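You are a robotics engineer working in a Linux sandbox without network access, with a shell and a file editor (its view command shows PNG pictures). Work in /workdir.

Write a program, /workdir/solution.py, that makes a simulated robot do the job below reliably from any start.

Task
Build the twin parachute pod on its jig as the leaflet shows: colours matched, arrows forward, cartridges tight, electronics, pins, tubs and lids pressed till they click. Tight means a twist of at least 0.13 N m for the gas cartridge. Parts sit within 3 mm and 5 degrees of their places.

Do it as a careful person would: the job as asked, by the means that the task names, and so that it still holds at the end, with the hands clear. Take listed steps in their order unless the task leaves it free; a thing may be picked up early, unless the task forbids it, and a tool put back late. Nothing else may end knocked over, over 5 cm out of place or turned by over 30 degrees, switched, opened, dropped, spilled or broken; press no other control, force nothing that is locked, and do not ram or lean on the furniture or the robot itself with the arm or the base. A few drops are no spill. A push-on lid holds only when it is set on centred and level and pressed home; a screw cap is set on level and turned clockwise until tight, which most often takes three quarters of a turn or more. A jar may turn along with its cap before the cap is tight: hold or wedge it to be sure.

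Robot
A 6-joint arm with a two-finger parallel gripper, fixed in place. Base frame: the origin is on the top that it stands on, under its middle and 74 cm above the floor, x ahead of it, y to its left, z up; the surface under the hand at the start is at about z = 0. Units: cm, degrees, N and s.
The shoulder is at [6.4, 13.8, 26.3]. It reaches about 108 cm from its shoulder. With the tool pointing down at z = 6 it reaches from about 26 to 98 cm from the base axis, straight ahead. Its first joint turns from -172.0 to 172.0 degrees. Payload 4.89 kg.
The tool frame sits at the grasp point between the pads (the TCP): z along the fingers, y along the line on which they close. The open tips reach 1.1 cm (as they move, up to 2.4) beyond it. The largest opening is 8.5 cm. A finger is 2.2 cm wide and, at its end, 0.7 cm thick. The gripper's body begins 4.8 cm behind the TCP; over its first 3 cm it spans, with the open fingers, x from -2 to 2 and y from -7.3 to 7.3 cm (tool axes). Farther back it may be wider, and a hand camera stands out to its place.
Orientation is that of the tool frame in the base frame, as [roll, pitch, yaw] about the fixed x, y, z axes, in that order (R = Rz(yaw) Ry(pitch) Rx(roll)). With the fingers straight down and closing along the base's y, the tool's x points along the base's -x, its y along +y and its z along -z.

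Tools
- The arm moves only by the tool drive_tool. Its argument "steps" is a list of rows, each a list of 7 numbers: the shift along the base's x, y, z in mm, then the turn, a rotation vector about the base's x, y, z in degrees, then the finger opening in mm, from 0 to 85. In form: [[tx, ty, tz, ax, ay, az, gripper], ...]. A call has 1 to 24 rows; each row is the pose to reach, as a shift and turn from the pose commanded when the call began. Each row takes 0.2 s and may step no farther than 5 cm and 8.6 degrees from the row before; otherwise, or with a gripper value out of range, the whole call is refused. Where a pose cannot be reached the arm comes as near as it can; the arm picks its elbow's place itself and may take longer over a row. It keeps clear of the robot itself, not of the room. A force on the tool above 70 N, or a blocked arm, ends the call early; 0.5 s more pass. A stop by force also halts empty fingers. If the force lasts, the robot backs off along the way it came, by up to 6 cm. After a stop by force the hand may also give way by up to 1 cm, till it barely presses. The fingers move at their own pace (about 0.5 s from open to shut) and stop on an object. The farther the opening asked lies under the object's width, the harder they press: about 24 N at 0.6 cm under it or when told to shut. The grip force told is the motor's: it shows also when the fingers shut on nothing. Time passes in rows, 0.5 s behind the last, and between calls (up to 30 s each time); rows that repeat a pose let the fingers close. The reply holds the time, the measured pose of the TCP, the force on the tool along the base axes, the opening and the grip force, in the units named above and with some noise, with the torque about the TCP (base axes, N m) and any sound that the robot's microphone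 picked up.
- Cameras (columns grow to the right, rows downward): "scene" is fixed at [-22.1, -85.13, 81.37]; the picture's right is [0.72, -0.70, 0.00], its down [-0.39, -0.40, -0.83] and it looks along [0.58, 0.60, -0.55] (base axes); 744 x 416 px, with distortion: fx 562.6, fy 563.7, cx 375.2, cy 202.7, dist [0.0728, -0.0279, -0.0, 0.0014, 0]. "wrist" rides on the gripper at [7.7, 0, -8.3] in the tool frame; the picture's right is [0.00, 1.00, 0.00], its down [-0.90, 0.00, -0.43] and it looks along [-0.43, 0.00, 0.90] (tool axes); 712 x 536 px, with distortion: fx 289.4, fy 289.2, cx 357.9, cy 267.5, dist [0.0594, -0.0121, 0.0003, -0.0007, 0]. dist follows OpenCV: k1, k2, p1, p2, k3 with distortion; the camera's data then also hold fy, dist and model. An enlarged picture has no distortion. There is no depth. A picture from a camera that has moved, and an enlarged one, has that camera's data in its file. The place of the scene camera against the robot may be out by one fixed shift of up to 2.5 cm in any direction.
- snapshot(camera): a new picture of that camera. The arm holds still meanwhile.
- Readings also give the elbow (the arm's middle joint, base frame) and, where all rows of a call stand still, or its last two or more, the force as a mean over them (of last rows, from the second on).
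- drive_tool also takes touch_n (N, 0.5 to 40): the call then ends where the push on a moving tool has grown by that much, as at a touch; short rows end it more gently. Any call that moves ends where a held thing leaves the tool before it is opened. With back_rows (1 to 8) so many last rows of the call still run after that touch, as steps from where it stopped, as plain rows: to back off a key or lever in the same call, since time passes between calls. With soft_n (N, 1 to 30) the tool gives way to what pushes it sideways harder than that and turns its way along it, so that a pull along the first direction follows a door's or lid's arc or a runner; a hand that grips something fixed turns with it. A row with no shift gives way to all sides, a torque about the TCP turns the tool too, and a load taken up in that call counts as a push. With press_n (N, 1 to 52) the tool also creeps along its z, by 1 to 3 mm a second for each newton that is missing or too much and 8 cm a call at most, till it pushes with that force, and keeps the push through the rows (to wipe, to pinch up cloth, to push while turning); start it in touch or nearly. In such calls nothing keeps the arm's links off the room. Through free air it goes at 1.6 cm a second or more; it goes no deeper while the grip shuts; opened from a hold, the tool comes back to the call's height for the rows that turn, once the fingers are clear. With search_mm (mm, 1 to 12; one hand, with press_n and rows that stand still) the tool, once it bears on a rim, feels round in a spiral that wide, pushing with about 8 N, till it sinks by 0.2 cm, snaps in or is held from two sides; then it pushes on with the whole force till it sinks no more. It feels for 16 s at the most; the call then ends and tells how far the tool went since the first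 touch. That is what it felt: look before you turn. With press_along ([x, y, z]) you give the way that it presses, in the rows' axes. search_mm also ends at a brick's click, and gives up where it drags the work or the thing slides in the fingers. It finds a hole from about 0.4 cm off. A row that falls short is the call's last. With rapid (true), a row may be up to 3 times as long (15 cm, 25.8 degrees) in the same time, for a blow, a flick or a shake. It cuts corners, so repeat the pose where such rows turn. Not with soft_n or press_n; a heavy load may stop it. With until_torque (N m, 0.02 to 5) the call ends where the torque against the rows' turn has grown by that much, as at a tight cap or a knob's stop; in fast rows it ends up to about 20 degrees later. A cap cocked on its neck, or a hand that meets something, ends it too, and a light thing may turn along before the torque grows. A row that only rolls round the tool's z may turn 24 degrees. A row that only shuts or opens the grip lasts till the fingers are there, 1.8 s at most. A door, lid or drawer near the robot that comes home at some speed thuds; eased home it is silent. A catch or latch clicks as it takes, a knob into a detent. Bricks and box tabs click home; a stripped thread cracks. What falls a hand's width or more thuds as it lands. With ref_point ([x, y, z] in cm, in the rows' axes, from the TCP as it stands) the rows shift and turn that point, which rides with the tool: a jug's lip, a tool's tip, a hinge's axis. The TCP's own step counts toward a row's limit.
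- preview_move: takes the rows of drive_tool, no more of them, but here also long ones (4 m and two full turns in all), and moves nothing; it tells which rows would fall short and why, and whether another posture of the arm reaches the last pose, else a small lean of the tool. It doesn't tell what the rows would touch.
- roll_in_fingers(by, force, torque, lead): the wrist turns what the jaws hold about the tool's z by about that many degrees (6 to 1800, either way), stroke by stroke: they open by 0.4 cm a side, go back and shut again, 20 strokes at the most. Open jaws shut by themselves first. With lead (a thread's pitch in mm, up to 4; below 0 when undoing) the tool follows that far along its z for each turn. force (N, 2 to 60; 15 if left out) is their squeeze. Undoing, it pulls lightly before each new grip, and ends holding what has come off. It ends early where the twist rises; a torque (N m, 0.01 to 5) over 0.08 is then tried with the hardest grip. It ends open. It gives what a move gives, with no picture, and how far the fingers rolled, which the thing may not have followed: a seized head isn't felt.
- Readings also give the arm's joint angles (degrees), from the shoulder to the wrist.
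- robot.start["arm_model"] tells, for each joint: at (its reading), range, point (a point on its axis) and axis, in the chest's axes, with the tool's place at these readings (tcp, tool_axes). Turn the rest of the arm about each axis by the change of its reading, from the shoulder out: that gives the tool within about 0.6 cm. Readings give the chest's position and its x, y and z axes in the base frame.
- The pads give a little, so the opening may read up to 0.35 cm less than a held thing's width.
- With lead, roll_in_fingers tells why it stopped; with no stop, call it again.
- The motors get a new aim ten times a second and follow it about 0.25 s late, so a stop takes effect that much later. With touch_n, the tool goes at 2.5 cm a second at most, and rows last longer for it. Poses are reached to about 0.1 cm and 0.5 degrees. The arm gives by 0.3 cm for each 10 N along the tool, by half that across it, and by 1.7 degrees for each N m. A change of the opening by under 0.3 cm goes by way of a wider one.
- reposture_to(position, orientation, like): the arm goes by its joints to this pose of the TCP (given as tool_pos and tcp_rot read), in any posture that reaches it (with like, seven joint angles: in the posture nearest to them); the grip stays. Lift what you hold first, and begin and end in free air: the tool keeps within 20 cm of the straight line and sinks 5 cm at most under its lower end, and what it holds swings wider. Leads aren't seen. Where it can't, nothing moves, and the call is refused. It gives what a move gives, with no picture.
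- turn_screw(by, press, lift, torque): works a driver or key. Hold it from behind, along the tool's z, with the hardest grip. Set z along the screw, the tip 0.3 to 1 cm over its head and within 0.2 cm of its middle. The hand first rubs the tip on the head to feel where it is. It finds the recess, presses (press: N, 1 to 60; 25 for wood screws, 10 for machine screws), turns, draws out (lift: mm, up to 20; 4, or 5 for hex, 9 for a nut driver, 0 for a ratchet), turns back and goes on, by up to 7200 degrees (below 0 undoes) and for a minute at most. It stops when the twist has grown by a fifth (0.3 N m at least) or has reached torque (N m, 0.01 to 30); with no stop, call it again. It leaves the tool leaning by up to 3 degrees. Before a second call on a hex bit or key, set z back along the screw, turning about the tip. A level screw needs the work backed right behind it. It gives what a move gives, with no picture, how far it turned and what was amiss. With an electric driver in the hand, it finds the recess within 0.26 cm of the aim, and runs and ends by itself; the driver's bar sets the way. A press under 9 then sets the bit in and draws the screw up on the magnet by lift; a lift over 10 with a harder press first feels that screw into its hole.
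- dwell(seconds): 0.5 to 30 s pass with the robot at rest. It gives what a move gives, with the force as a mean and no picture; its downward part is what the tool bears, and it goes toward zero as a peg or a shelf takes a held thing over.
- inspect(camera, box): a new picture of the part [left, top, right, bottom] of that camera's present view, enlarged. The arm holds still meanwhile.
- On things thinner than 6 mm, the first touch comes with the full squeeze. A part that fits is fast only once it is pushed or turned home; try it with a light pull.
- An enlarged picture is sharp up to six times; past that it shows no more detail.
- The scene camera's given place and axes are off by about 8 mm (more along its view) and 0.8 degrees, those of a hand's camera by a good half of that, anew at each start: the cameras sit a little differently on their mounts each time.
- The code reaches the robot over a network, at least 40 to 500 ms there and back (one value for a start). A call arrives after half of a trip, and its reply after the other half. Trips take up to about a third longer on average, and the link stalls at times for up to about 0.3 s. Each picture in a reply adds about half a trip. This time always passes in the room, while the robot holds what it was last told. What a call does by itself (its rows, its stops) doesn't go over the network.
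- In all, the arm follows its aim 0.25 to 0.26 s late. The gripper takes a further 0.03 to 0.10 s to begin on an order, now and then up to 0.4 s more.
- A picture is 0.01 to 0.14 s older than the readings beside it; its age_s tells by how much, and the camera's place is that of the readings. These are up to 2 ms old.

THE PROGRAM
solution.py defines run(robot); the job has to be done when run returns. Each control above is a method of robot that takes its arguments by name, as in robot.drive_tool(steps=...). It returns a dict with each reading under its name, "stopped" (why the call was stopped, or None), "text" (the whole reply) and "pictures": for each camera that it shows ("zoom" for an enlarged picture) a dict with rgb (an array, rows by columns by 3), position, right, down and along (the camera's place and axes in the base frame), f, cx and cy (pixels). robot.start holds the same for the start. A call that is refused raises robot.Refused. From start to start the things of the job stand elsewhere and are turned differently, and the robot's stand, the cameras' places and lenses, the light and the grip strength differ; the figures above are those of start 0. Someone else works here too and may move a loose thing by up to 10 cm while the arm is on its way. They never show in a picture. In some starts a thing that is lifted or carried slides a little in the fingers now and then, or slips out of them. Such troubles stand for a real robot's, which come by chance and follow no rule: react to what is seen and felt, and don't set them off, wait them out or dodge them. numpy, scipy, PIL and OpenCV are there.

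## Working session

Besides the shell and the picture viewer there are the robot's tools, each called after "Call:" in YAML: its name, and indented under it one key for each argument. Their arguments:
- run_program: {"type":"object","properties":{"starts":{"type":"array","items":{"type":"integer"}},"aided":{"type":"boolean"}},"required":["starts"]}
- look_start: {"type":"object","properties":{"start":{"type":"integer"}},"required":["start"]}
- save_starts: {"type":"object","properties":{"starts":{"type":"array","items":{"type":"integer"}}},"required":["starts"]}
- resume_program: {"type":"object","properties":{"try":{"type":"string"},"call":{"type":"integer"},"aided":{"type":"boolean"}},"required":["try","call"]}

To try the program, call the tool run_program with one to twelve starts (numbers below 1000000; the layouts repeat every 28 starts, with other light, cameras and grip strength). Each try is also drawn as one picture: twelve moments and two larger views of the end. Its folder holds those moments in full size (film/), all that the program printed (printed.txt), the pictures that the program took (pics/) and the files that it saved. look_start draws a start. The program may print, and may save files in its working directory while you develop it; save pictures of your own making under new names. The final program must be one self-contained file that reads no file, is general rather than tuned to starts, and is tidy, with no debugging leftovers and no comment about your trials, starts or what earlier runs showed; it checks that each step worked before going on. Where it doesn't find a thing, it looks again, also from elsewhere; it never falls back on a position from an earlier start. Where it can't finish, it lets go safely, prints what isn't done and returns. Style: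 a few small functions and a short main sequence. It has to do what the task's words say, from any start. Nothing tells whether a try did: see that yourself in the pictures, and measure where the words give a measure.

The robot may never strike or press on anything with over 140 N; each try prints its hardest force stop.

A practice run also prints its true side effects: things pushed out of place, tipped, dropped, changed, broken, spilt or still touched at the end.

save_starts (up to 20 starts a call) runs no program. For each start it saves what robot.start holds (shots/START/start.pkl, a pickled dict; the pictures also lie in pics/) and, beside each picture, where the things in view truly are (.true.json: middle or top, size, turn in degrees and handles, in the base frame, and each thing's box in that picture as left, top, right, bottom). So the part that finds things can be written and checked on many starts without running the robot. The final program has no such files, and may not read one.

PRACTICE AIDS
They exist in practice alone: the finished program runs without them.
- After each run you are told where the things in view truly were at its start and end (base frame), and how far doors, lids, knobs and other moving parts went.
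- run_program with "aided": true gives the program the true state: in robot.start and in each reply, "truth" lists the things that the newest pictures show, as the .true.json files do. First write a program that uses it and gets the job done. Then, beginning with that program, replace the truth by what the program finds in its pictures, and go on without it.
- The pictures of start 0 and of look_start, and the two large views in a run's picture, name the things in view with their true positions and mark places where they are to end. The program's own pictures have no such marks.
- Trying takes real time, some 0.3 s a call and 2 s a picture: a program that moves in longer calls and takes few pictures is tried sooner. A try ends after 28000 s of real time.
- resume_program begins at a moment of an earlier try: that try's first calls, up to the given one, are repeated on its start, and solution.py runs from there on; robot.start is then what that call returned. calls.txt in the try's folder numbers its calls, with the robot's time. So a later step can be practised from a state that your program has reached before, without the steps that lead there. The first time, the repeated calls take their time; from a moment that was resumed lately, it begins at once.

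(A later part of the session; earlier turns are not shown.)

```bash
cd /workdir && ls && wc -l src/* && cat src/a_geometry.py src/b_parts.py src/c_vision.py
```

```text
dev
dg
lg
mk.sh
mkx.sh
out
pics
runs
sh_
shots
solution.py
src
src_018
start0
   71 src/a_geometry.py
  148 src/b_parts.py
  215 src/c_vision.py
   66 src/d_finding.py
  105 src/e_reach.py
  107 src/f_arm.py
  136 src/g_bench.py
   94 src/h_grasp.py
  285 src/i_task.py
 1227 total
"""Builds the twin parachute pod on its jig. Lengths are cm, angles degrees, poses 4 x 4 matrices."""
import re
from contextlib import suppress
from dataclasses import dataclass
from itertools import product
from operator import itemgetter

import cv2
import numpy as np
from numpy.linalg import inv, norm
from scipy.spatial.transform import Rotation


# ---------------------------------------------------------------- geometry

UP = np.array([0., 0., 1.])
RANDOM = np.random.default_rng(0)
first = itemgetter(0)


def pose(place=(0, 0, 0), turn=(0, 0, 0)):
    frame = np.eye(4)
    frame[:3, :3] = cv2.Rodrigues(np.radians(np.asarray(turn, float)))[0]
    frame[:3, 3] = place
    return frame


def shift(x=0., y=0., z=0.):
    return pose((x, y, z))


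def spin(x=0., y=0., z=0.):
    return pose(turn=(x, y, z))


def apply(frame, points):
    return np.asarray(points) @ frame[:3, :3].T + frame[:3, 3]


def between(a, b):
    """The shift and the turn, in base axes, that lead from pose a to pose b."""
    return b[:3, 3] - a[:3, 3], Rotation.from_matrix(b[:3, :3] @ a[:3, :3].T).as_rotvec(degrees=True)


def heading(vector):
    return np.degrees(np.arctan2(vector[1], vector[0]))


def wrap(angle):
    return (angle + 180) % 360 - 180


def swing(a, b):
    """The smallest turn that takes direction a to direction b."""
    axis = np.cross(a, b)
    return axis / (norm(axis) + 1e-12) * np.degrees(np.arctan2(norm(axis), np.dot(a, b)))


def lean(frame):
    return np.degrees(np.arccos(np.clip(frame[2, 2], -1, 1)))


def apart(a, b):
    """The level distance between two poses."""
    return norm(a[:2, 3] - b[:2, 3])


def ramp(value, zero, one):
    return np.clip((value - zero) / (one - zero), 0, 1)


# ---------------------------------------------------------------- the things of the job

def slab(width, depth, corner, low, high, bevel=0., at=(0, 0)):
    """Points that span a block with rounded corners and edges."""
    angles = np.radians(np.add.outer([0, 90, 180, 270], np.linspace(0, 90, 13))).ravel()
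    middles = np.repeat([[1, 1], [-1, 1], [-1, -1], [1, -1]], 13, 0) * [width / 2 - corner, depth / 2 - corner] + at
    arc = np.linspace(0, np.pi / 2, 4 if bevel else 1)
    levels = {(corner - inset, z) for inset, rise in zip(bevel * (1 - np.cos(arc)), bevel * (1 - np.sin(arc)))
              for z in (low + rise, high - rise)}
    return np.vstack([np.c_[middles + radius * np.c_[np.cos(angles), np.sin(angles)], np.full(52, z)]
                      for radius, z in levels])


def drum(radius, low, high, bevel=0., at=(0, 0)):
    return slab(2 * radius, 2 * radius, radius, low, high, bevel, at)


def octagon(apothem, low, high, at=(0, 0)):
    corners = apothem / np.cos(np.pi / 8) * np.exp(1j * np.pi / 8 * np.arange(1, 16, 2)) + complex(*at)
    return np.array([[c.real, c.imag, z] for c in corners for z in (low, high)])


def arrow(x, tail, neck, tip, shaft, head, z):
    """The seven corners of a printed arrow, in their order."""
    outline = [(-shaft, tail), (-shaft, neck), (-head, neck), (0, tip), (head, neck), (shaft, neck), (shaft, tail)]
    return np.array([[x + dx, y, z] for dx, y in outline])


FACES = np.array([(spin(z=around) @ spin(y=-rise))[:3, 0]
                  for around, rise in product(np.arange(0, 360, 22.5), (0, 30, 60))] + [UP, -UP])


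@dataclass(eq=False)
class Kind:
    """A sort of thing, in its own frame: the origin at its foot, z up, its front toward -y."""
    name: str
    colours: tuple          # the colours along its outline
    pieces: list            # (colour, points) of its convex pieces; without a colour only their edges are used
    repeat: float = 360     # it looks the same after this turn; 0 if it is round
    sides: int = 24         # from how many sides it can be gripped
    tips: float = 0         # the height of the fingertips when it is gripped
    slant: float = 40       # how far the hand may lean while it seats it
    entry: float = 0        # how far over its seat it begins to engage
    slack: float = .3       # how far over its seat it may be when the hand has done its part
    clicks: bool = False

    def __post_init__(self):
        self.points = np.vstack([points for _, points in self.pieces])
        self.height = self.points[:, 2].max()
        self.radius = norm(self.points[:, :2], axis=1).max()
        self.middle = UP * self.height / 2
        self.size = norm(self.points - self.middle, axis=1).max()
        self.bounds = np.array([(points @ FACES.T).max(0) for _, points in self.pieces])


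@dataclass(eq=False)
class Thing:
    kind: Kind
    place: np.ndarray
    score: float = 0

    @property
    def middle(self):
        return apply(self.place, self.kind.middle)

    @property
    def points(self):
        return apply(self.place, self.kind.points)


PEGS = [(-10.2, 5.7), (10.2, 5.7), (4.5, -5.6)]
BAYS = {'orange': (-6.5, 2.5), 'blue': (6.5, 2.5)}
SOCKETS = [(-7, -4.2), (7, -4.2)]
VENTS = [(.4 * np.cos(a), .4 * np.sin(a)) for a in np.arange(6) * np.pi / 3]
CANOPY = np.array([[1.3 * np.cos(a), .1 + 1.3 * np.sin(a), 1.74] for a in np.linspace(0, np.pi, 25)])


def tub(colour, height):
    low, high = .246 * height, .795 * height
    return Kind(colour + ' tub', (colour, 'dark'),
                [('dark', octagon(2.9, 0, low)), (colour, octagon(2.92, low, high)),
                 ('dark', octagon(2.9, high, height)), (None, octagon(2.6, height, height))],
                repeat=45, sides=8, tips=height - 3.5, slant=50, entry=3.8, clicks=True)


def parachute(colour, height):
    low, high = .355 * height, .755 * height
    return Kind(colour + ' parachute', (colour,),
                [(colour, drum(2.32, .05, low + 1, .4)), (colour, drum(2.4, low, high)),
                 (colour, np.r_[drum(2.4, high, high), drum(2.29, high, height + .1, .23)])],
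                repeat=0, tips=height - 1.5, slant=50, entry=height + .8, slack=2.9)


def lid(colour):
    return Kind(colour + ' lid', (colour,),
                [(colour, drum(2.5, 0, .55)), (colour, drum(2.99, .55, 1.61, .2)), ('white', CANOPY)],
                tips=.7, slant=30, entry=.6, clicks=True)


JIG = Kind('jig', ('white',),
           [('steel', slab(24, 17, .12, 0, .6, .1, (0, -1))), ('dark', arrow(0, -6.4, -8.03, -9.2, .31, .85, .62)),
            ('pale', slab(21.6, 12.6, .15, .6, 2, .1))] + [(None, drum(.2, 2, 2.75, .1, at)) for at in PEGS])
LEAFLET = Kind('leaflet', ('white',),
               [('white', np.array([[x, y, z] for x in (-21, 21) for y, z in ((-9.6, 0), (6.5, 26.5), (9.6, 0))]))])
PLATE = Kind('plate', ('dark', 'orange', 'blue'),
             [('dark', slab(22, 13, .6, .03, .03))] + [(None, drum(.23, .04, .04, at=at)) for at in PEGS]
             + [(c, np.r_[octagon(2.555, .03, .8, at), octagon(2.355, 1, 1, at)]) for c, at in BAYS.items()]
             + [(None, drum(.3, 1.83, 1.83, at=at)) for at in BAYS.values()]
             + [(None, drum(r, z, z, at=at)) for at in SOCKETS for r, z in ((.89, 1.62), (.34, 1.63))],
             sides=2, tips=.12, slant=20, entry=.75)
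BATTERY = Kind('battery', ('yellow',),
               [('yellow', slab(5, 1.81, .33, 0, 1.73, .33)), ('dark', arrow(0, .6, 0, -.6, .156, .43, 1.745))],
               sides=4, tips=.8, entry=.7, clicks=True)
TRIGGER = Kind('trigger unit', ('green',),
               [('green', slab(3.98, 2.98, .2, 0, 1.92, .2)), ('white', arrow(-.6, .9, 0, -.9, .238, .66, 1.93))],
               sides=4, tips=.8, entry=.7, clicks=True)
PIN = Kind('safety pin', ('red',),
           [(None, drum(.2, 0, 1.36, .1)), ('red', drum(.4, 1.36, 2.44, .05)), ('red', drum(.79, 2.44, 3.56, .07))],
           repeat=0, tips=2.2, slant=50, entry=1.4, clicks=True)
CARTRIDGE = Kind('gas cartridge', ('yellow',),
                 [('yellow', np.r_[drum(1.1, 0, 2.2, .1), drum(.8, 2.2, 2.4, .1)])]
                 + [('dark', drum(.116, 2.41, 2.41, at=at)) for at in VENTS],
                 repeat=60, tips=.7, slant=0, entry=.8, slack=.62)
PISTON = Kind('piston', ('white',), [('pale', drum(2.47, 0, 2.8, .15))], repeat=0, tips=1, entry=2.4)
TUBS = {'orange': tub('orange', 10), 'blue': tub('blue', 8.4)}
PARACHUTES = {'orange': parachute('orange', 5.4), 'blue': parachute('blue', 3.8)}
LIDS = {colour: lid(colour) for colour in BAYS}
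CLIPS, CLIPS_WIDTH = shift(y=2.2) @ spin(z=90), 4.66

# What the arm has to keep clear of: the robot's stand, and the bench's furniture in the jig's frame.
STAND = Kind('robot stand', (), [(None, slab(36, 40, 0, 0, 5, at=(-5, 0))), (None, drum(8.5, 0, 33, at=(6, 0))),
                                 (None, drum(6.5, 0, 150, at=(-12, -13)))])
FURNITURE = [Kind(name, (), [(None, slab(width, depth, 0, 0, height, at=at)) for width, depth, height, at in blocks])
             for name, blocks in {'pegboard': [(140, 30, 150, (0, 56))], 'wall': [(30, 200, 200, (83, 0))],
                                  'mug': [(14, 10, 10, (-53, 33))], 'rope': [(30, 10, 5, (48, 35))],
                                  'pin holder': [(8.4, 2.6, 1.8, (-24.3, 12))],
                                  'plate stand': [(18, 9, .5, (-29, -5.5)), (1.8, 8, 1.8, (-35.6, -5.5)),
                                                  (1.8, 8, 1.8, (-22.6, -5.5))]}.items()]

# The leaflet's steps: each part with its seat in the plate's frame.
STEPS = ([(PLATE, (0, 0, 0)), (BATTERY, (0, -4, 0)), (TRIGGER, (0, 2.8, 0))]
         + [(PIN, (*at, .2)) for at in SOCKETS]
         + [(kind, (*at, 1)) for kind in (CARTRIDGE, PISTON) for at in BAYS.values()]
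         + [(TUBS[colour], (*at, 0)) for colour, at in BAYS.items()]
         + [(PARACHUTES[colour], (*at, 3.8)) for colour, at in BAYS.items()]
         + [(LIDS[colour], (*at, TUBS[colour].height - .6)) for colour, at in BAYS.items()])


# ---------------------------------------------------------------- seeing

MOUNT = shift(7.7, 0, -8.3) @ spin(y=-25.5) @ spin(z=90)


def fingertip(opening):
    """How far the fingertips reach beyond the TCP."""
    return np.sqrt(32.66 - (opening / 2 - .59) ** 2) - 3.31


def hand_outline(opening):
    """Convex pieces in the tool frame that cover the gripper in a picture."""
    gap, tip = opening / 2, fingertip(opening)
    pad = [(1.15, gap - .05, gap + 1.4, tip + .05), (1.15, gap - .05, gap + 1.5, tip - 3.8)]
    link = [(1.5, gap - .05, gap + 2.4, tip - 3.6), (2.1, gap - .3, gap + 3.6, tip - 5), (2.4, .3, 7.4, -6.5)]
    palm = [(1.6, 0, 2.6, -4.7), (2.4, 0, 4, -6.5)]
    return [np.array([[s * x, side * y, z] for x, *ys, z in piece for y in ys for s in (-1, 1)])
            for piece in (pad, link, palm) for side in (-1, 1)]


def chroma(rgb):
    red, green, blue = np.log(rgb + 8).transpose(2, 0, 1)
    return red - green, (red + green) / 2 - blue, np.maximum(np.maximum(red, green), blue)


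def table_tint(picture):
    """The table's colour, which all others are measured against: the warmest of the large pale areas."""
    redness, warmth, light = chroma(cv2.GaussianBlur(picture['rgb'][:300].astype(np.float32), (0, 0), 2))
    pale = (light > np.percentile(light, 30)) & (np.hypot(redness, warmth) < .45)
    table = pale & (abs(warmth - np.percentile(warmth[pale], 90)) < .05)
    return np.median(redness[table]), np.median(warmth[table])


def classify(rgb, tint):
    """For each colour, how much each pixel belongs to it."""
    redness, warmth, light = chroma(rgb)
    redness, warmth = redness - tint[0], warmth - tint[1]
    hue, strength = heading((redness, warmth)), np.hypot(redness, warmth)
    bare = (strength < .04) & (light > 4.2)
    light = light - (np.percentile(light[bare], 75) if bare.mean() > .02 else 5)
    maps = {name: ramp(abs(wrap(hue - middle)), spread + 5, spread) * ramp(strength, weak, weak + .2)
            for name, middle, spread, weak in [('red', 20, 15, .25), ('orange', 55, 11, .25), ('yellow', 82, 10, .15),
                                               ('green', 183, 20, .15), ('blue', 243, 15, .5)]}
    grey = 1 - np.max(list(maps.values()), 0)
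    white = grey * ramp(warmth, -.035, -.07) * ramp(light, -.9, -.6)
    steel = ramp(warmth, -.14, -.2)
    table = ramp(strength, .08, .05) * ramp(light, -1.3, -1)
    dark = np.maximum(grey * (1 - table) * ramp(light, -.35, -.65), ramp(light, -1, -1.3))
    return dict(maps, white=white, steel=white * steel, pale=white * (1 - steel), dark=dark, table=table)


class View:
    """A picture of the hand camera, with the tool's pose at that moment."""

    def __init__(self, picture, tool, opening, mount, tint):
        self.tool, self.camera = tool, tool @ mount
        self.focal = np.array([picture['f'], picture.get('fy', picture['f'])])
        self.centre = np.array([picture['cx'], picture['cy']])
        rgb = picture['rgb'].astype(np.float32)
        self.open = np.ones(rgb.shape[:2], np.float32)
        if 'dist' in picture:
            lens = np.r_[np.c_[np.diag(self.focal), self.centre], [UP]]
            rgb, self.open = (cv2.undistort(image, lens, np.array(picture['dist'], float)) for image in (rgb, self.open))
        self.rgb = cv2.GaussianBlur(rgb, (0, 0), .9)
        for piece in hand_outline(opening):
            cv2.fillConvexPoly(self.open, cv2.convexHull(self.pixels(apply(tool, piece)).astype(np.int32)), 0)
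        self.maps = {name: image * self.open for name, image in classify(self.rgb, tint).items()}

    def pixels(self, points, camera=None):
        seen = apply(inv(self.camera if camera is None else camera), points)
        return self.centre + self.focal * seen[..., :2] / np.maximum(seen[..., 2:], .5)


def sample(image, pixels):
    return cv2.remap(image, pixels.astype(np.float32), None, cv2.INTER_LINEAR)


def level_grid(centre, reach, cell):
    steps = cell * np.arange(-round(reach / cell), round(reach / cell) + 1)
    return np.stack(np.broadcast_arrays(steps, steps[:, None], 0), -1) + centre


def contours(kind, place, view):
    """The colour and the contour points of each piece as the view sees it, the nearest piece last."""
    eye = apply(inv(place), view.camera[:3, 3])
    for colour, points in sorted(kind.pieces, key=lambda piece: -abs(piece[1][:, 2].mean() - eye[2])):
        if len(points) != 7:
            pixels = view.pixels(apply(place, points)).astype(np.float32)
            points = points[cv2.convexHull(pixels, clockwise=True, returnPoints=False)[:, 0]]
        yield colour, points


def stencils(kind, place, view, cell, half):
    """Where the view would show each colour of the thing, and a rim around it, in the level plane through it."""
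    eye, middle = view.camera[:3, 3], apply(place, kind.middle)
    names = list({colour for colour, _ in kind.pieces if colour})
    labels = np.zeros((2 * half + 1,) * 2, np.uint8)
    for colour, points in contours(kind, place, view):
        rays = apply(place, points) - eye
        flat = (eye + rays * (middle[2] - eye[2]) / rays[:, 2:] - middle)[:, :2] / cell + half
        if colour:
            cv2.fillPoly(labels, [np.int32(flat * 16)], names.index(colour) + 1, shift=4)
    rim = (cv2.dilate(labels, cv2.getStructuringElement(cv2.MORPH_ELLIPSE, (9, 9))) > 0) & (labels == 0)
    return {name: np.float32(labels == k + 1) for k, name in enumerate(names) if (labels == k + 1).any()}, np.float32(rim)


def match(kind, views, places, reach):
    """Slides each of these poses, which share their middle, over the pictures: (score, pose) of each, best first."""
    cell, half = kind.size / 22, 36
    grid = level_grid(apply(places[0], kind.middle), half * cell + reach, cell)
    totals = [0] * len(places)
    for view in views:
        pixels = view.pixels(grid)
        maps = {name: sample(image, pixels) for name, image in view.maps.items()}
        around = 1 - np.minimum(1, sum(maps[name] for name in kind.colours) + .3 * (1 - sample(view.open, pixels)))
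        for k, place in enumerate(places):
            inside, rim = stencils(kind, place, view, cell, half)
            agree = sum(cv2.matchTemplate(maps[name], mask, cv2.TM_CCORR) / mask.sum() ** .4 for name, mask in inside.items())
            agree /= sum(mask.sum() ** .6 for mask in inside.values())
            totals[k] += agree * cv2.matchTemplate(around, rim, cv2.TM_CCORR) / (rim.sum() + 1) / len(views)
    found = []
    for total, place in zip(totals, places):
        _, score, _, at = cv2.minMaxLoc(total)
        found.append((score, shift(*(np.array(at) - len(total) // 2) * cell) @ place))
    return sorted(found, key=lambda entry: -entry[0])


def spots(kind, views, centre, reach, count):
    """Where the views agree on a patch of this kind's colour and size."""
    cell = min(1, kind.radius / 3)
    grid = level_grid([*centre[:2], centre[2] + .6 * kind.height], reach + 2 * kind.radius, cell)
    votes, seen = 0, .3
    for view in views:
        pixels = view.pixels(grid)
        weight = np.float32((view.camera[2, 3] / norm(grid - view.camera[:3, 3], axis=2)) ** 4)
        votes += weight * sample(view.maps[kind.colours[0]], pixels)
        seen += weight * sample(view.open, pixels)
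    near, far = (cv2.GaussianBlur(votes / seen, (0, 0), scale * kind.radius / cell) for scale in (.5, 1.1))
    response = near - far
    peaks = (response == cv2.dilate(response, np.ones((7, 7)))) & (response > .02)
    peaks &= abs(grid[..., :2] - centre[:2]).max(2) <= reach
    return grid[peaks][np.argsort(-response[peaks])[:count], :2]


def edge_points(kind, place, view, reach):
    """Points on the thing's visible contours, with the normal there and the picture's edge along it."""
    covered = cv2.dilate(np.pad(np.uint8(view.open[1:-1, 1:-1] < 1), 1, constant_values=1), np.ones((9, 9)))
    offsets = np.arange(-reach - 3, reach + 3.1, .5)
    rows = [np.zeros((0, 8))]
    for colour, corners in list(contours(kind, place, view))[::-1]:
        ring = np.r_[corners, corners[:1]]
        outline = view.pixels(apply(place, ring))
        sides = np.diff(outline, axis=0)
        ends = np.r_[0, np.cumsum(norm(sides, axis=1) + 1e-9)]
        along = np.arange(1e-3, ends[-1], max(2, np.sqrt(ends[-1]) / 4))
        points = np.array([np.interp(along, ends, ring[:, axis]) for axis in range(3)]).T
        normals = (sides[:, ::-1] * [-1, 1] / np.diff(ends)[:, None])[np.searchsorted(ends, along) - 1]
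        pixels = view.pixels(apply(place, points))
        column, row = np.clip(pixels, 0, np.array(covered.shape[::-1]) - 1).astype(int).T
        points, normals, pixels = (a[covered[row, column] == 0] for a in (points, normals, pixels))
        cv2.fillPoly(covered, [np.int32(outline)], 1)
        cv2.polylines(covered, [np.int32(outline)], True, 1, 3)
        if len(points):
            lines = pixels[:, None] + offsets[:, None] * normals[:, None]
            offset, strength = strongest_edge(view, colour, lines)
            rows.append(np.c_[points, normals, lines[:, 0] + offset[:, None] * normals, strength])
    return np.vstack(rows)


def strongest_edge(view, colour, lines):
    """Along each line of half-pixel steps: where, in pixels, the colour ends, and how sharply."""
    values = sample(view.rgb, lines)
    slope = norm(values[:, 7:-3] - values[:, 3:-7], axis=2)
    merit = slope[:, 1:-1] * (slope[:, 1:-1] >= slope[:, :-2]) * (slope[:, 1:-1] > slope[:, 2:])
    if colour:
        inside = sample(view.maps[colour], lines)
        merit *= .2 + np.clip(inside[:, :-12] - inside[:, 12:], -.2, 1)
    line, best = np.arange(len(lines)), merit.argmax(1)
    before, top, after = (slope[line, best + k] for k in range(3))
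    return (best + 6 + np.clip((before - after) / (before - 2 * top + after - 1e-6) / 2, -1, 1)) / 2, merit[line, best]


def fit(kind, place, views, doubt, reach=.5, calibrate=False):
    """Draws a pose onto the edges in the views. doubt: how far it may be off along and about the base axes.

    Gives the share of the contours that lie on edges, the pose and, if asked for, the error of the camera's mount."""
    middle = apply(place, kind.middle)
    doubt = np.r_[doubt, [.3, .3, .3, .5, .5, .5] * calibrate]

    def poses(x):
        x = x * doubt
        return pose(middle + x[:3], x[3:6]) @ pose(-middle) @ place, pose(x[6:9], x[9:]) if calibrate else np.eye(4)

    def misses(x):
        moved, error = poses(x)
        return np.concatenate([((view.pixels(apply(moved, e[:, :3]), camera @ error) - e[:, 5:7]) * e[:, 3:5]).sum(1)
                               for view, camera, e in zip(views, cameras, edges)])

    x, cameras = np.zeros(len(doubt)), [view.camera for view in views]
    scale = np.mean([view.focal[0] / norm(view.camera[:3, 3] - middle) for view in views])
    for span in np.geomspace(max(reach * scale, 3), 2.5, 5):
        found = [edge_points(kind, poses(x)[0], view, span) for view in views]
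        edges = [e[e[:, 7] > 1.5] for e in found]
        noise = max(.5, span / 4)
        for _ in range(5):
            miss = misses(x)
            slopes = np.array([misses(x + step) - miss for step in 1e-3 * np.eye(len(x))]) * 1e3
            weighted = slopes / (noise ** 2 + miss ** 2) / 10
            x = x - np.linalg.solve(weighted @ slopes.T + np.eye(len(x)), weighted @ miss + x)
        for view, camera in zip(views, cameras):
            view.camera = camera @ poses(x)[1]
    support = (abs(misses(x)) < max(1, .04 * scale)).sum() / (sum(map(len, found)) + 1)
    return (support, *poses(x))
```

```bash
cd /workdir && cat src/d_finding.py src/e_reach.py src/f_arm.py
```

```text
# ---------------------------------------------------------------- finding things

def resting(kind, attitude, at):
    """The pose in which a thing, turned like this, rests with its middle over that point."""
    points = apply(attitude, kind.points - kind.middle)
    return pose(at - UP * points[:, 2].min()) @ attitude @ pose(-kind.middle)


def attitudes(kind):
    """The ways a thing can rest, the upright one first, each with the turns about the vertical that differ."""
    yield np.eye(4), np.arange(0, kind.repeat or 1, 15)
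    if kind is PIN:
        yield from ((spin(y=roll), range(0, 360, 15)) for roll in (90, 76))
    elif kind.sides == 4:
        yield from ((spin(x=roll), range(0, 360, 15)) for roll in (90, -90, 180))
    elif kind.height > 2:
        yield spin(y=90), range(0, 360, 15)


def refine(thing, views, reach, tilt=.1):
    """Fits a thing's pose to the views and gives the share of its contours that agree."""
    spread = max(reach, .5)
    support, thing.place, _ = fit(thing.kind, thing.place, views, [spread] * 3 + [tilt, tilt, 10], reach)
    return support


def remeasure(thing, views):
    """Fits a thing to all views or, if it has moved between them, to the last. Tells whether that one still shows it."""
    tilt = 3 if thing.kind is PLATE or lean(thing.place) > 2 else .1
    lately = Thing(thing.kind, thing.place)
    support = refine(lately, views[-1:], .5, tilt)
    if refine(thing, views, .3, tilt) < support - .12:
        thing.place = lately.place
    return support > .35


def best_views(views, points):
    """Up to three views that show most of these points, the nearest ones."""
    shown = [sample(view.open, view.pixels(points)[None]).mean() for view in views]
    views = [view for view, share in zip(views, shown) if share >= .85 * max(shown)]
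    return sorted(views, key=lambda view: norm(view.camera[:3, 3] - points.mean(0)))[:3]


def recognise(kind, views, at, reach):
    """The likeliest pose of a thing of this kind near a point."""
    views, best = best_views(views, kind.points[::7] * 1.2 + at), Thing(kind, pose(at))
    for attitude, turns in attitudes(kind):
        score, place = match(kind, views, [resting(kind, spin(z=turn) @ attitude, at) for turn in turns], reach)[0]
        if score > .25:
            thing = Thing(kind, place)
            for span in (max(.45, kind.size / 6.5), .4):
                support = refine(thing, views, span, 6 if kind is PLATE else .1 + lean(place) / 30)
            thing.score = score * (.3 + .7 * support) * (.8 if lean(place) > 1 else 1)
            best = max(best, thing, key=lambda found: found.score)
        if score < .12 or best.score > .6:
            break
    return best


def detect(kinds, views, centre, reach, count, floor):
    """The things of these kinds that the views show around a point, the surest first."""
    found = [recognise(kind, views, np.r_[spot, floor(spot)], .7 * kind.radius + 1.5)
             for kind in dict.fromkeys(kinds) for spot in spots(kind, views, centre, reach, count)]
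    return sorted((thing for thing in found if thing.score > .18), key=lambda thing: -thing.score)


# ---------------------------------------------------------------- reach and clearance

SHOULDER = np.array([6., 0., 26.3])
DOWN = spin(y=180)
FOLD, STRETCH = 15.5, 80.8


def posture(tool):
    """For a pose of the tool: how far the arm is stretched, the wrist's roll, and spheres that cover the arm."""
    out = apply(tool, -24.2 * UP) - SHOULDER
    turn = np.arctan2(out[1], out[0]) - np.arcsin(min(1, 13.4 / norm(out[:2])))
    left = np.array([-np.sin(turn), np.cos(turn), 0])
    link = np.cross(tool[:3, 2], left)
    link /= norm(link)
    span = out - 10 * link - 13.4 * left
    stretch = norm(span)
    along = (stretch ** 2 + 42.5 ** 2 - 39.2 ** 2) / (2 * stretch)
    elbow = (span * along + np.cross(span, left) * np.sqrt(max(0, 42.5 ** 2 - along ** 2))) / stretch
    middles = np.r_[np.linspace(elbow / 2, elbow, 3) + 13.8 * left, np.linspace(elbow, span, 7), [span + 13.4 * left]]
    spheres = np.c_[middles + SHOULDER, [6, 6, 7.5, 7, 6, 6, 6, 6, 6, 6, 6]]
    return stretch * np.sign(span @ np.cross(left, UP)), heading((-link @ tool[:3, 0], link @ tool[:3, 1])), spheres


def hand_spheres(opening, load=None):
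    """Spheres in the tool frame that cover the hand and what it holds."""
    gap, tip = opening / 2, fingertip(opening)
    finger = [(.55, gap + .45, tip - .55, .55), (.4, gap + .7, tip - 1.5, .75), (.4, gap + .7, tip - 2.8, .75),
              (0, gap + 1.4, tip - 5.2, 1.9), (0, 5.3, -7.5, 1.9), (0, 2, -7, 2.2)]
    spheres = sorted({(a * x, b * y, z, radius) for x, y, z, radius in finger for a in (-1, 1) for b in (-1, 1)})
    spheres += [(0, 0, -13, 4.3), (0, 0, -18, 4.3), (0, 0, -24.2, 5.5), (8.3, 0, -9.6, 2.6), (5, 0, -12, 2), (-4, 0, -10, 2)]
    if load:
        ticks = [np.linspace(along.min(), along.max(), 2 + int(np.ptp(along) / 3)) for along in load.kind.points.T]
        spheres += [(*apply(load.place, point), 0) for point in product(*ticks)]
    return np.array(spheres)


def clearances(tools, hand, things):
    """For each pose of the tool, the least distance of hand and arm from each of the things."""
    spheres = np.array([np.r_[np.c_[apply(tool, hand[:, :3]), hand[:, 3]], posture(tool)[2]] for tool in tools])
    gaps = np.full((len(things), *spheres.shape[:2]), 4.)
    for gap, thing in zip(gaps, things):
        near = norm(spheres[..., :3] - thing.middle, axis=2) < thing.kind.size + spheres[..., 3] + 4
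        heights = apply(inv(thing.place), spheres[near][:, :3]) @ FACES.T
        gap[near] = (heights[:, None] - thing.kind.bounds).max(2).min(1) - spheres[near][:, 3]
    return np.c_[gaps.min(2).T, (spheres[..., 2] - spheres[..., 3]).min(1)]


def strain(tools, opening, things):
    """How awkward this series of poses is; infinite where the arm cannot take one of them."""
    stretch, roll = np.array([posture(tool)[:2] for tool in tools]).T
    slant = 180 - lean(tools[0])
    if stretch.max() > STRETCH or stretch.min() < FOLD or abs(roll).max() > 165 or slant > 62:
        return np.inf
    gaps = clearances(tools, hand_spheres(opening), things).min(0)
    crowding = (2 * ramp(gaps, 1.5, 0) ** 2 + 60 * np.maximum(0, -gaps)).sum()
    limits = ramp(stretch.max(), STRETCH - 2, STRETCH) + ramp(stretch.min(), FOLD + 3, FOLD) + (abs(roll).max() / 160) ** 4
    return crowding + limits + (slant / 25) ** 2


def polar(tool):
    """A pose as radius, bearing and height from the shoulder, and the hand's lean and twist against that bearing."""
    out = tool[:3, 3] - SHOULDER
    local = spin(z=-heading(out)) @ tool
    slant = swing(-UP, local[:3, 2])
    twist, roll = heading(-(pose(turn=-slant) @ local)[:3, 0]), posture(tool)[1]
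    return np.array([norm(out[:2]), heading(out), out[2], *slant[:2], wrap(twist + roll) - roll])


def unpolar(radius, bearing, height, slant_x, slant_y, twist):
    """The pose with these polar values, moved along the radius as far as the arm's reach demands."""
    for _ in range(12):
        tool = pose(SHOULDER, UP * bearing) @ pose((radius, 0, height), (slant_x, slant_y, 0)) @ spin(z=twist) @ DOWN
        stretch = posture(tool)[0]
        if FOLD - .3 <= stretch <= STRETCH + .3:
            break
        radius += min(3, np.clip(stretch, FOLD, STRETCH) - stretch)
    return tool


def sweep(start, end):
    """Poses from one set of polar values to another, one row apart."""
    change = end - start
    length = norm([change[0], np.radians(change[1]) * max(start[0], end[0]), change[2]])
    turn = norm(change[3:5]) + abs(change[1] + change[5]) + abs(change[1]) * max(norm(start[3:5]), norm(end[3:5])) / 57
    return [unpolar(*values) for values in np.linspace(start, end, int(max(length / 3.8, turn / 7.2)) + 2)]


def route(start, goal, hand, things, floor):
    """The lowest clear way up, across and down, with the tool no lower than floor while it crosses."""
    begin, end = polar(start), polar(goal)
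    best, least = None, np.inf
    for rise, detour in sorted(product(range(0, 37, 3), (0, -12, 12, -24, 24)), key=lambda way: way[0] + abs(way[1]) / 3):
        cost = rise + abs(detour) / 3
        if cost >= least:
            break
        level = max(floor, min(start[2, 3], goal[2, 3])) + rise - SHOULDER[2]
        up, over = (np.r_[at[:2], max(at[2], level), at[3:]] for at in (begin, end))
        middle = (up + over) / 2 + [detour, 0, 0, 0, 0, 0]
        across = sweep(up, middle) + sweep(middle, over)[1:]
        cost += 40 * max(0, 2 - clearances(across, hand, things).min())
        if cost < least:
            best, least = sweep(begin, up)[1:] + across + sweep(over, end), cost
    return best


# ---------------------------------------------------------------- the arm

class Setback(Exception):
    """Something went wrong that a new attempt may mend."""


class Crowded(Setback):
    """A part cannot be gripped where it is."""


class Arm:
    """The robot's controls, in poses."""

    def __init__(self, robot):
        self.robot, self.opening = robot, 8.5
        self.mount, self.tint = MOUNT, None
        self.load = None        # the held thing, with its place in the tool frame
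        self.fastened = False
        self.note(robot.start)

    def note(self, reply):
        """Takes in a reply and gives why the call was stopped."""
        turn = Rotation.from_euler('xyz', reply['tcp_rot'], degrees=True).as_rotvec(degrees=True)
        self.tool, self.width = pose(reply['tool_pos'], turn), reply['gripper_width']
        for sound in re.findall('snap|click|pop', str(reply.get('heard'))):
            self.fastened = sound != 'pop'
        stopped = reply['stopped'] or ''
        if self.load and self.opening == 0 and ('left the tool' in stopped or self.width < .5):
            raise Setback(f'the {self.load.kind.name} left the fingers')
        if 'out of reach' in reply['text']:
            raise Setback('a pose was out of reach')
        return stopped

    def rows(self, poses):
        moves = [between(self.tool, goal) for goal in poses]
        turns = max(norm(turn) for _, turn in moves) > .5
        return np.array([[*(10 * step), *(turn * turns), 10 * self.opening] for step, turn in moves]).tolist()

    def reaches(self, poses):
        """Whether the robot says that it can take these poses."""
        way = [unpolar(*values) for values in np.linspace(polar(self.tool), polar(poses[0]), 6)[1:-1]]
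        short = self.robot.preview_move(steps=self.rows(way + poses))['text'].split('(')[0]
        return all(int(row) <= len(way) for row in re.findall(r'\d+', short))

    def drive(self, poses, **options):
        for begin in range(0, len(poses), 24):
            stopped = self.note(self.robot.drive_tool(steps=self.rows(poses[begin:begin + 24]), **options))
            if stopped:
                return stopped
        return ''

    def follow(self, poses):
        """Moves through free air."""
        stopped = self.drive(poses + poses[-1:] * 2)
        if stopped:
            raise Setback(f'a move ended early: {stopped}')

    def line(self, goal, pace):
        step, turn = between(self.tool, goal)
        shares = np.linspace(0, 1, int(max(norm(step) / pace, norm(turn) / 6)) + 2)[1:]
        here = self.tool[:3, 3]
        return [pose(here + share * step, share * turn) @ pose(-here) @ self.tool for share in shares]

    def move(self, goal):
        self.follow(self.line(goal, 1.5))

    def settle(self, goal):
        for _ in range(3):
            self.move(goal)
            if apart(self.tool, goal) < .07:
                break

    def feel(self, goal, force=4, pace=.3):
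        """Moves gently toward a pose and tells whether it touched something on the way."""
        return bool(self.drive(self.line(goal, pace) + [goal], touch_n=force))

    def press(self, force, **options):
        """Pushes down with this force and eases off again."""
        for push, how in ((force, options), (1, {})):
            self.drive([self.tool] * 6, press_n=push, press_along=[0, 0, -1], **(how or {'soft_n': 1}))

    def roll(self, angle, **options):
        """Turns what is between the fingers along a cartridge's thread."""
        reply = self.robot.roll_in_fingers(by=angle, lead=1.25 * np.sign(angle), **options)
        self.opening = reply['gripper_width']
        return self.note(reply)

    def grip(self, opening):
        self.opening = min(8.5, opening)
        self.drive([self.tool] * 3)

    def look(self, thing=None, margin=0.):
        """A view of the hand camera: all of it, or enlarged around a thing."""
        if thing:
            seen = apply(inv(self.tool @ self.mount), thing.points)
            pixels = 289.3 * seen[:, :2] / np.maximum(seen[:, 2:], 2) + [358, 267.5]
            spread = np.ptp(pixels, axis=0) * .55 + 289.3 * margin / seen[:, 2].mean()
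            half = np.clip(max(spread * [.75, 1]), 45, 265) * np.array([4 / 3, 1])
            middle = np.clip((pixels.min(0) + pixels.max(0)) / 2, half, [711, 535] - half)
            reply = self.robot.inspect(camera='wrist', box=np.r_[middle - half, middle + half].astype(int).tolist())
        else:
            reply = self.robot.snapshot(camera='wrist')
        picture = reply['pictures']['zoom' if thing else 'wrist']
        self.tint = self.tint or table_tint(picture)
        return View(picture, self.tool, self.width, self.mount, self.tint)
```

```bash
cd /workdir && cat src/g_bench.py src/h_grasp.py
```

```text
# ---------------------------------------------------------------- the bench

class Bench:
    """What is known of the work place."""

    def __init__(self):
        self.jig = self.leaflet = None
        self.fixed = [Thing(STAND, np.eye(4))]
        self.built, self.loose = [], []
        self.crowded = False

    def things(self, without=None):
        return [thing for thing in self.fixed + self.built + self.loose + [self.leaflet] if thing not in (None, without)]

    def seat(self):
        """The pose in which the next part belongs."""
        return (self.built[0].place if self.built else self.jig.place @ shift(z=2.3)) @ pose(STEPS[len(self.built)][1])

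    def wanted(self):
        return [kind for kind, _ in STEPS[len(self.built):]]

    def floor(self, spot):
        """The height of what a thing at this spot would rest on."""
        x, y, _ = apply(inv(self.jig.place), (*spot[:2], 0))
        return 2.2 if abs(x) < 11 and abs(y) < 6.4 else .6 if abs(x) < 12 and abs(y + 1) < 8.5 else 0

    def is_loose(self, thing, others):
        """Whether a find is a part of its own, and not another look of a known thing or a picture on the leaflet."""
        if self.leaflet and (abs(apply(inv(self.leaflet.place), thing.middle)[:2]) < [21, 9]).all():
            return False
        taken = [(other.middle, other.kind.radius) for other in others + self.built[1:] if other.kind is not PLATE]
        if thing.kind.colours[0] in BAYS:
            taken += [(apply(other.place, (*at, 0)), 3) for other in others + self.built if other.kind is PLATE
                      for at in BAYS.values()]
        return all(norm((thing.middle - at)[:2]) > .9 * max(radius, thing.kind.radius * (thing.kind is not PLATE))
                   for at, radius in taken)

    def free_spot(self, thing):
        """A bare place on the table, in easy reach, to set a thing down on."""
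        grid = apply(self.jig.place, level_grid((0, 0, 0), 32, 2)).reshape(-1, 3)
        room = np.min([((apply(inv(other.place), grid) @ FACES[:-2:3].T)[:, None] - other.kind.bounds[:, :-2:3]).max(2).min(1)
                       if lean(other.place) < 20 else norm(grid - other.middle, axis=1) - other.kind.size
                       for other in self.things(thing)], 0)
        merit = (5 * np.minimum(room - thing.kind.size, 7) - abs(norm((grid - SHOULDER)[:, :2], axis=1) - 58) / 2
                 - norm(grid - self.jig.middle, axis=1) / 2 - norm(grid - thing.middle, axis=1) / 10)
        ranked = grid[np.argsort(-merit - RANDOM.random(len(grid)))]
        handy = (spot for spot in ranked
                 if strain([pose(spot + 10 * UP, UP * heading(spot - SHOULDER)) @ DOWN], 8.5, self.fixed) < 1)
        return next(handy, ranked[0])


def travel(arm, bench, goal):
    """Takes the hand, and what it holds, to a pose by a way that clears everything known."""
    hand = hand_spheres(arm.width if arm.load else max(arm.opening, arm.width), arm.load)
    hang = max(tool[2, 3] - apply(tool, hand[:, :3])[:, 2].min() for tool in (arm.tool, goal))
    arm.follow(route(arm.tool, goal, hand, bench.things(), hang + (5.5 if arm.load else 8)))


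def look_down_on(arm, bench, target, height):
    out = np.r_[target[:2], 0] - SHOULDER
    radius = np.clip(norm(out[:2]), 42, 68)
    pitch = 5 + np.degrees(np.arctan2(radius - norm(out[:2]), height))
    poses = [pose(SHOULDER, UP * (heading(out) + aside)) @ pose((radius + farther, 0, height - SHOULDER[2]), (0, pitch, 0))
             @ DOWN @ pose(-MOUNT[:3, 3]) for aside, farther in product((0, 12, -12), (0, 8, -8, 16))]
    costs = [strain([tool], 8.5, bench.things()) + k / 2 for k, tool in enumerate(poses)]
    travel(arm, bench, poses[np.argmin(costs)])
    return arm.look()


def find_jig(arm, bench):
    """Looks for the jig from above, first where the scene camera points, and places the bench's furniture by it."""
    scene = arm.robot.start['pictures']['scene']
    eye, along = np.array(scene['position']), np.array(scene['along'])
    bearing = heading(eye - along * eye[2] / along[2] - SHOULDER)
    start = polar(arm.tool)
    arm.drive(sweep(start, start + [0, np.clip(bearing - start[1], -4, 4), 37 - arm.tool[2, 3], 0, 0, 0]))
    for aside, radius in ((0, 54), (20, 64), (-20, 44), (55, 54), (-55, 54)):
        arm.tint = None
        view = look_down_on(arm, bench, apply(pose(SHOULDER, UP * max(bearing + aside, -85)), (radius, 0, 0)), 62)
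        foot = view.camera[:3, 3] * [1, 1, 0]
        score, place = match(JIG, [view], [pose(foot, UP * turn) for turn in range(0, 360, 5)], 40)[0]
        support, place, _ = fit(JIG, place, [view], [1, 1, .01, .01, .01, 5], 1.2)
        if score > .5 and support > .4:
            bench.jig = Thing(JIG, place)
            bench.fixed += [bench.jig] + [Thing(kind, place) for kind in FURNITURE]
            return
    raise Setback('the jig was not found')


def study(arm, bench, thing):
    """Looks at the jig, or the plate on it, from all sides. This gives its exact place and how the camera sits on the hand."""
    views, bearing = [], heading(thing.middle - SHOULDER) - 12
    for turn, slant, side, distance in ((-130, 10, 9, 18), (-100, -18, -9, 26), (-10, 5, -8, 15),
                                        (10, -5, 8, 30), (100, 18, 9, 24), (130, -10, -9, 17)):
        tool = pose(thing.middle, UP * (bearing + turn)) @ spin(y=slant) @ shift(0, side, distance) @ DOWN
        if strain([tool], 8.5, bench.things()) < 10:
            travel(arm, bench, tool)
            views.append(arm.look(thing, 1.5))
    for reach in (1.7, .7, .25):
        support, thing.place, error = fit(thing.kind, thing.place, views, [1, 1, .003, .01, .01, 2], reach, calibrate=True)
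        arm.mount = arm.mount @ error
    return support


def survey(arm, bench):
    """Looks over the whole bench for the leaflet and the parts that are still wanted."""
    jig = bench.jig.place
    views = [look_down_on(arm, bench, apply(jig, (x, y, 0)) + RANDOM.uniform(-4, 4, 3), 54)
             for x, y in ((-28, 16), (-28, -16), (2, -16), (32, -16), (32, 16), (2, 16))]
    place = match(LEAFLET, views, [jig @ pose((0, 30, 0), UP * turn) for turn in range(-24, 25, 4)], 25)[0][1]
    bench.leaflet = Thing(LEAFLET, fit(LEAFLET, place, views, [3, 3, .01, .01, .01, 5], 2.5)[1])
    bench.loose, wanted = [], bench.wanted()
    for thing in detect(wanted, views, jig[:3, 3], 60, 8, bench.floor):
        if thing.kind in wanted and bench.is_loose(thing, bench.loose):
            bench.loose.append(thing)
            wanted.remove(thing.kind)


def look_around(arm, bench, thing):
    """Seeks a part near the place where it no longer is, and forgets it if it is not there either."""
    bench.loose.remove(thing)
    views = [look_down_on(arm, bench, thing.middle + RANDOM.uniform(-6, 6, 3), height) for height in (34, 42)]
    found = [other for other in detect([thing.kind], views, thing.middle * [1, 1, 0], 24, 6, bench.floor)
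             if other.score > .25 and bench.is_loose(other, bench.loose)]
    bench.loose[:0] = found[:1]


def find(arm, bench, kind):
    for _ in range(3):
        for thing in bench.loose:
            if thing.kind is kind:
                return thing
        survey(arm, bench)
    raise Setback(f'no {kind.name} was found')


# ---------------------------------------------------------------- choosing a grip

HARDEST = 60                # the most that a grip may cost


@dataclass
class Grasp:
    frame: np.ndarray       # the tool in the part's frame
    width: float
    tilt: float = 0
    goal: np.ndarray = None
    final: bool = True      # whether the goal is the part's seat

    @property
    def opening(self):
        return min(8.5, self.width + 1.2)


def grasps(thing):
    """The ways to grip a thing where it is, with the fingers closing along a level line."""
    kind, upright = thing.kind, lean(thing.place) < 35
    for side, tilt in product(np.arange(kind.sides) * 360 / kind.sides, range(-150, 151, 10)):
        across = (CLIPS if kind is PLATE else np.eye(4)) @ spin(z=side)
        if abs((thing.place @ across)[2, 1]) > .35 or upright and abs(tilt) > 50:
            continue
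        width = CLIPS_WIDTH if kind is PLATE else np.ptp(kind.points @ across[:3, 1])
        height = kind.tips + (pad_depth(spin(y=tilt)) if upright else .9)
        tool = thing.place @ across @ shift(z=height) @ spin(y=tilt) @ DOWN @ shift(z=.9 - fingertip(width))
        lowest = apply(thing.place, UP * height)[2] - pad_depth(tool)
        lift = 0 if upright else max(0, thing.points[:, 2].min() + .2 - lowest)
        yield Grasp(inv(thing.place) @ shift(z=lift) @ tool, width, tilt)


def pad_depth(tool):
    """How far the fingers' lowest corner lies under the middle of the pads' grip."""
    return .9 * abs(tool[2, 2]) + 1.1 * abs(tool[2, 0])


def stand_off(thing, grasp, gap):
    """The grasp's pose, drawn back till the fingertips are so far from the thing."""
    depth = fingertip(grasp.width) - apply(inv(grasp.frame), thing.kind.points)[:, 2].min()
    return thing.place @ grasp.frame @ shift(z=-min(depth, 5) - gap)


def seat_goals(kind, grasp, seat):
    if seat is not None and abs(grasp.tilt) <= kind.slant:
        for turn in np.arange(kind.sides if kind.repeat < 360 else 1) * 360 / kind.sides:
            yield 0, seat @ spin(z=turn)


def table_goals(thing, grasp, spot):
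    """Poses on the table, with a cost: low where a new grip gets farther from them, high where the thing only moves."""
    side = spin(z=90 - heading(grasp.frame[:3, 1]))
    costs = {round(lean(thing.place)): 30}
    costs.update({76: 8, 50: 20} if thing.kind is PIN else {90: 16} if lean(thing.place) > 135 else {0: 8})
    for roll, sign, turn in product(costs, (1, -1), range(0, 360, 30)):
        if sign > 0 or roll % 180:
            yield costs[roll], resting(thing.kind, spin(z=turn) @ spin(y=sign * roll) @ side, spot)


def with_goal(grasp, goals, kind, things, limit):
    """The cost of the easiest of these goals and the grip with that goal, if one costs less than the limit."""
    best = None
    for extra, goal in goals:
        if extra < limit:
            way = [shift(z=rise) @ goal @ grasp.frame for rise in (.2 if extra else kind.slack, kind.entry + 4)]
            cost = extra + strain(way, grasp.opening, things)
            if cost < limit:
                limit, best = cost, Grasp(grasp.frame, grasp.width, grasp.tilt, goal, not extra)
    return limit, best


def choose_grasp(arm, bench, thing, seat, whim):
    """The easiest grip that takes the thing to its seat, else to a free spot. whim adds chance to the choice."""
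    others, spot = bench.things(thing), bench.free_spot(thing)
    picks, ways = [], []
    for grasp in grasps(thing):
        tool = thing.place @ grasp.frame
        way = [tool, shift(z=2) @ tool, stand_off(thing, grasp, 1), stand_off(thing, grasp, 6)]
        picks.append((strain(way, grasp.opening, others) + grasp.width / 4 + whim * RANDOM.random(), grasp))
    for cost, grasp in sorted(picks + [(HARDEST, None)], key=first):
        while ways and ways[0][0] <= cost:
            best = ways.pop(0)[1]
            if (arm.reaches([stand_off(thing, best, 6), thing.place @ best.frame])
                    and arm.reaches([shift(z=rise) @ best.goal @ best.frame for rise in (thing.kind.entry + 3, 0)])):
                return best
        if not grasp:
            raise Crowded(f'there is no room to grip the {thing.kind.name}')
        goals = [*seat_goals(thing.kind, grasp, seat), *table_goals(thing, grasp, spot)]
        extra, planned = with_goal(grasp, goals, thing.kind, others, (ways[0][0] + 1 if ways else HARDEST) - cost)
        if planned:
            ways = sorted(ways + [(cost + extra, planned)], key=first)
```

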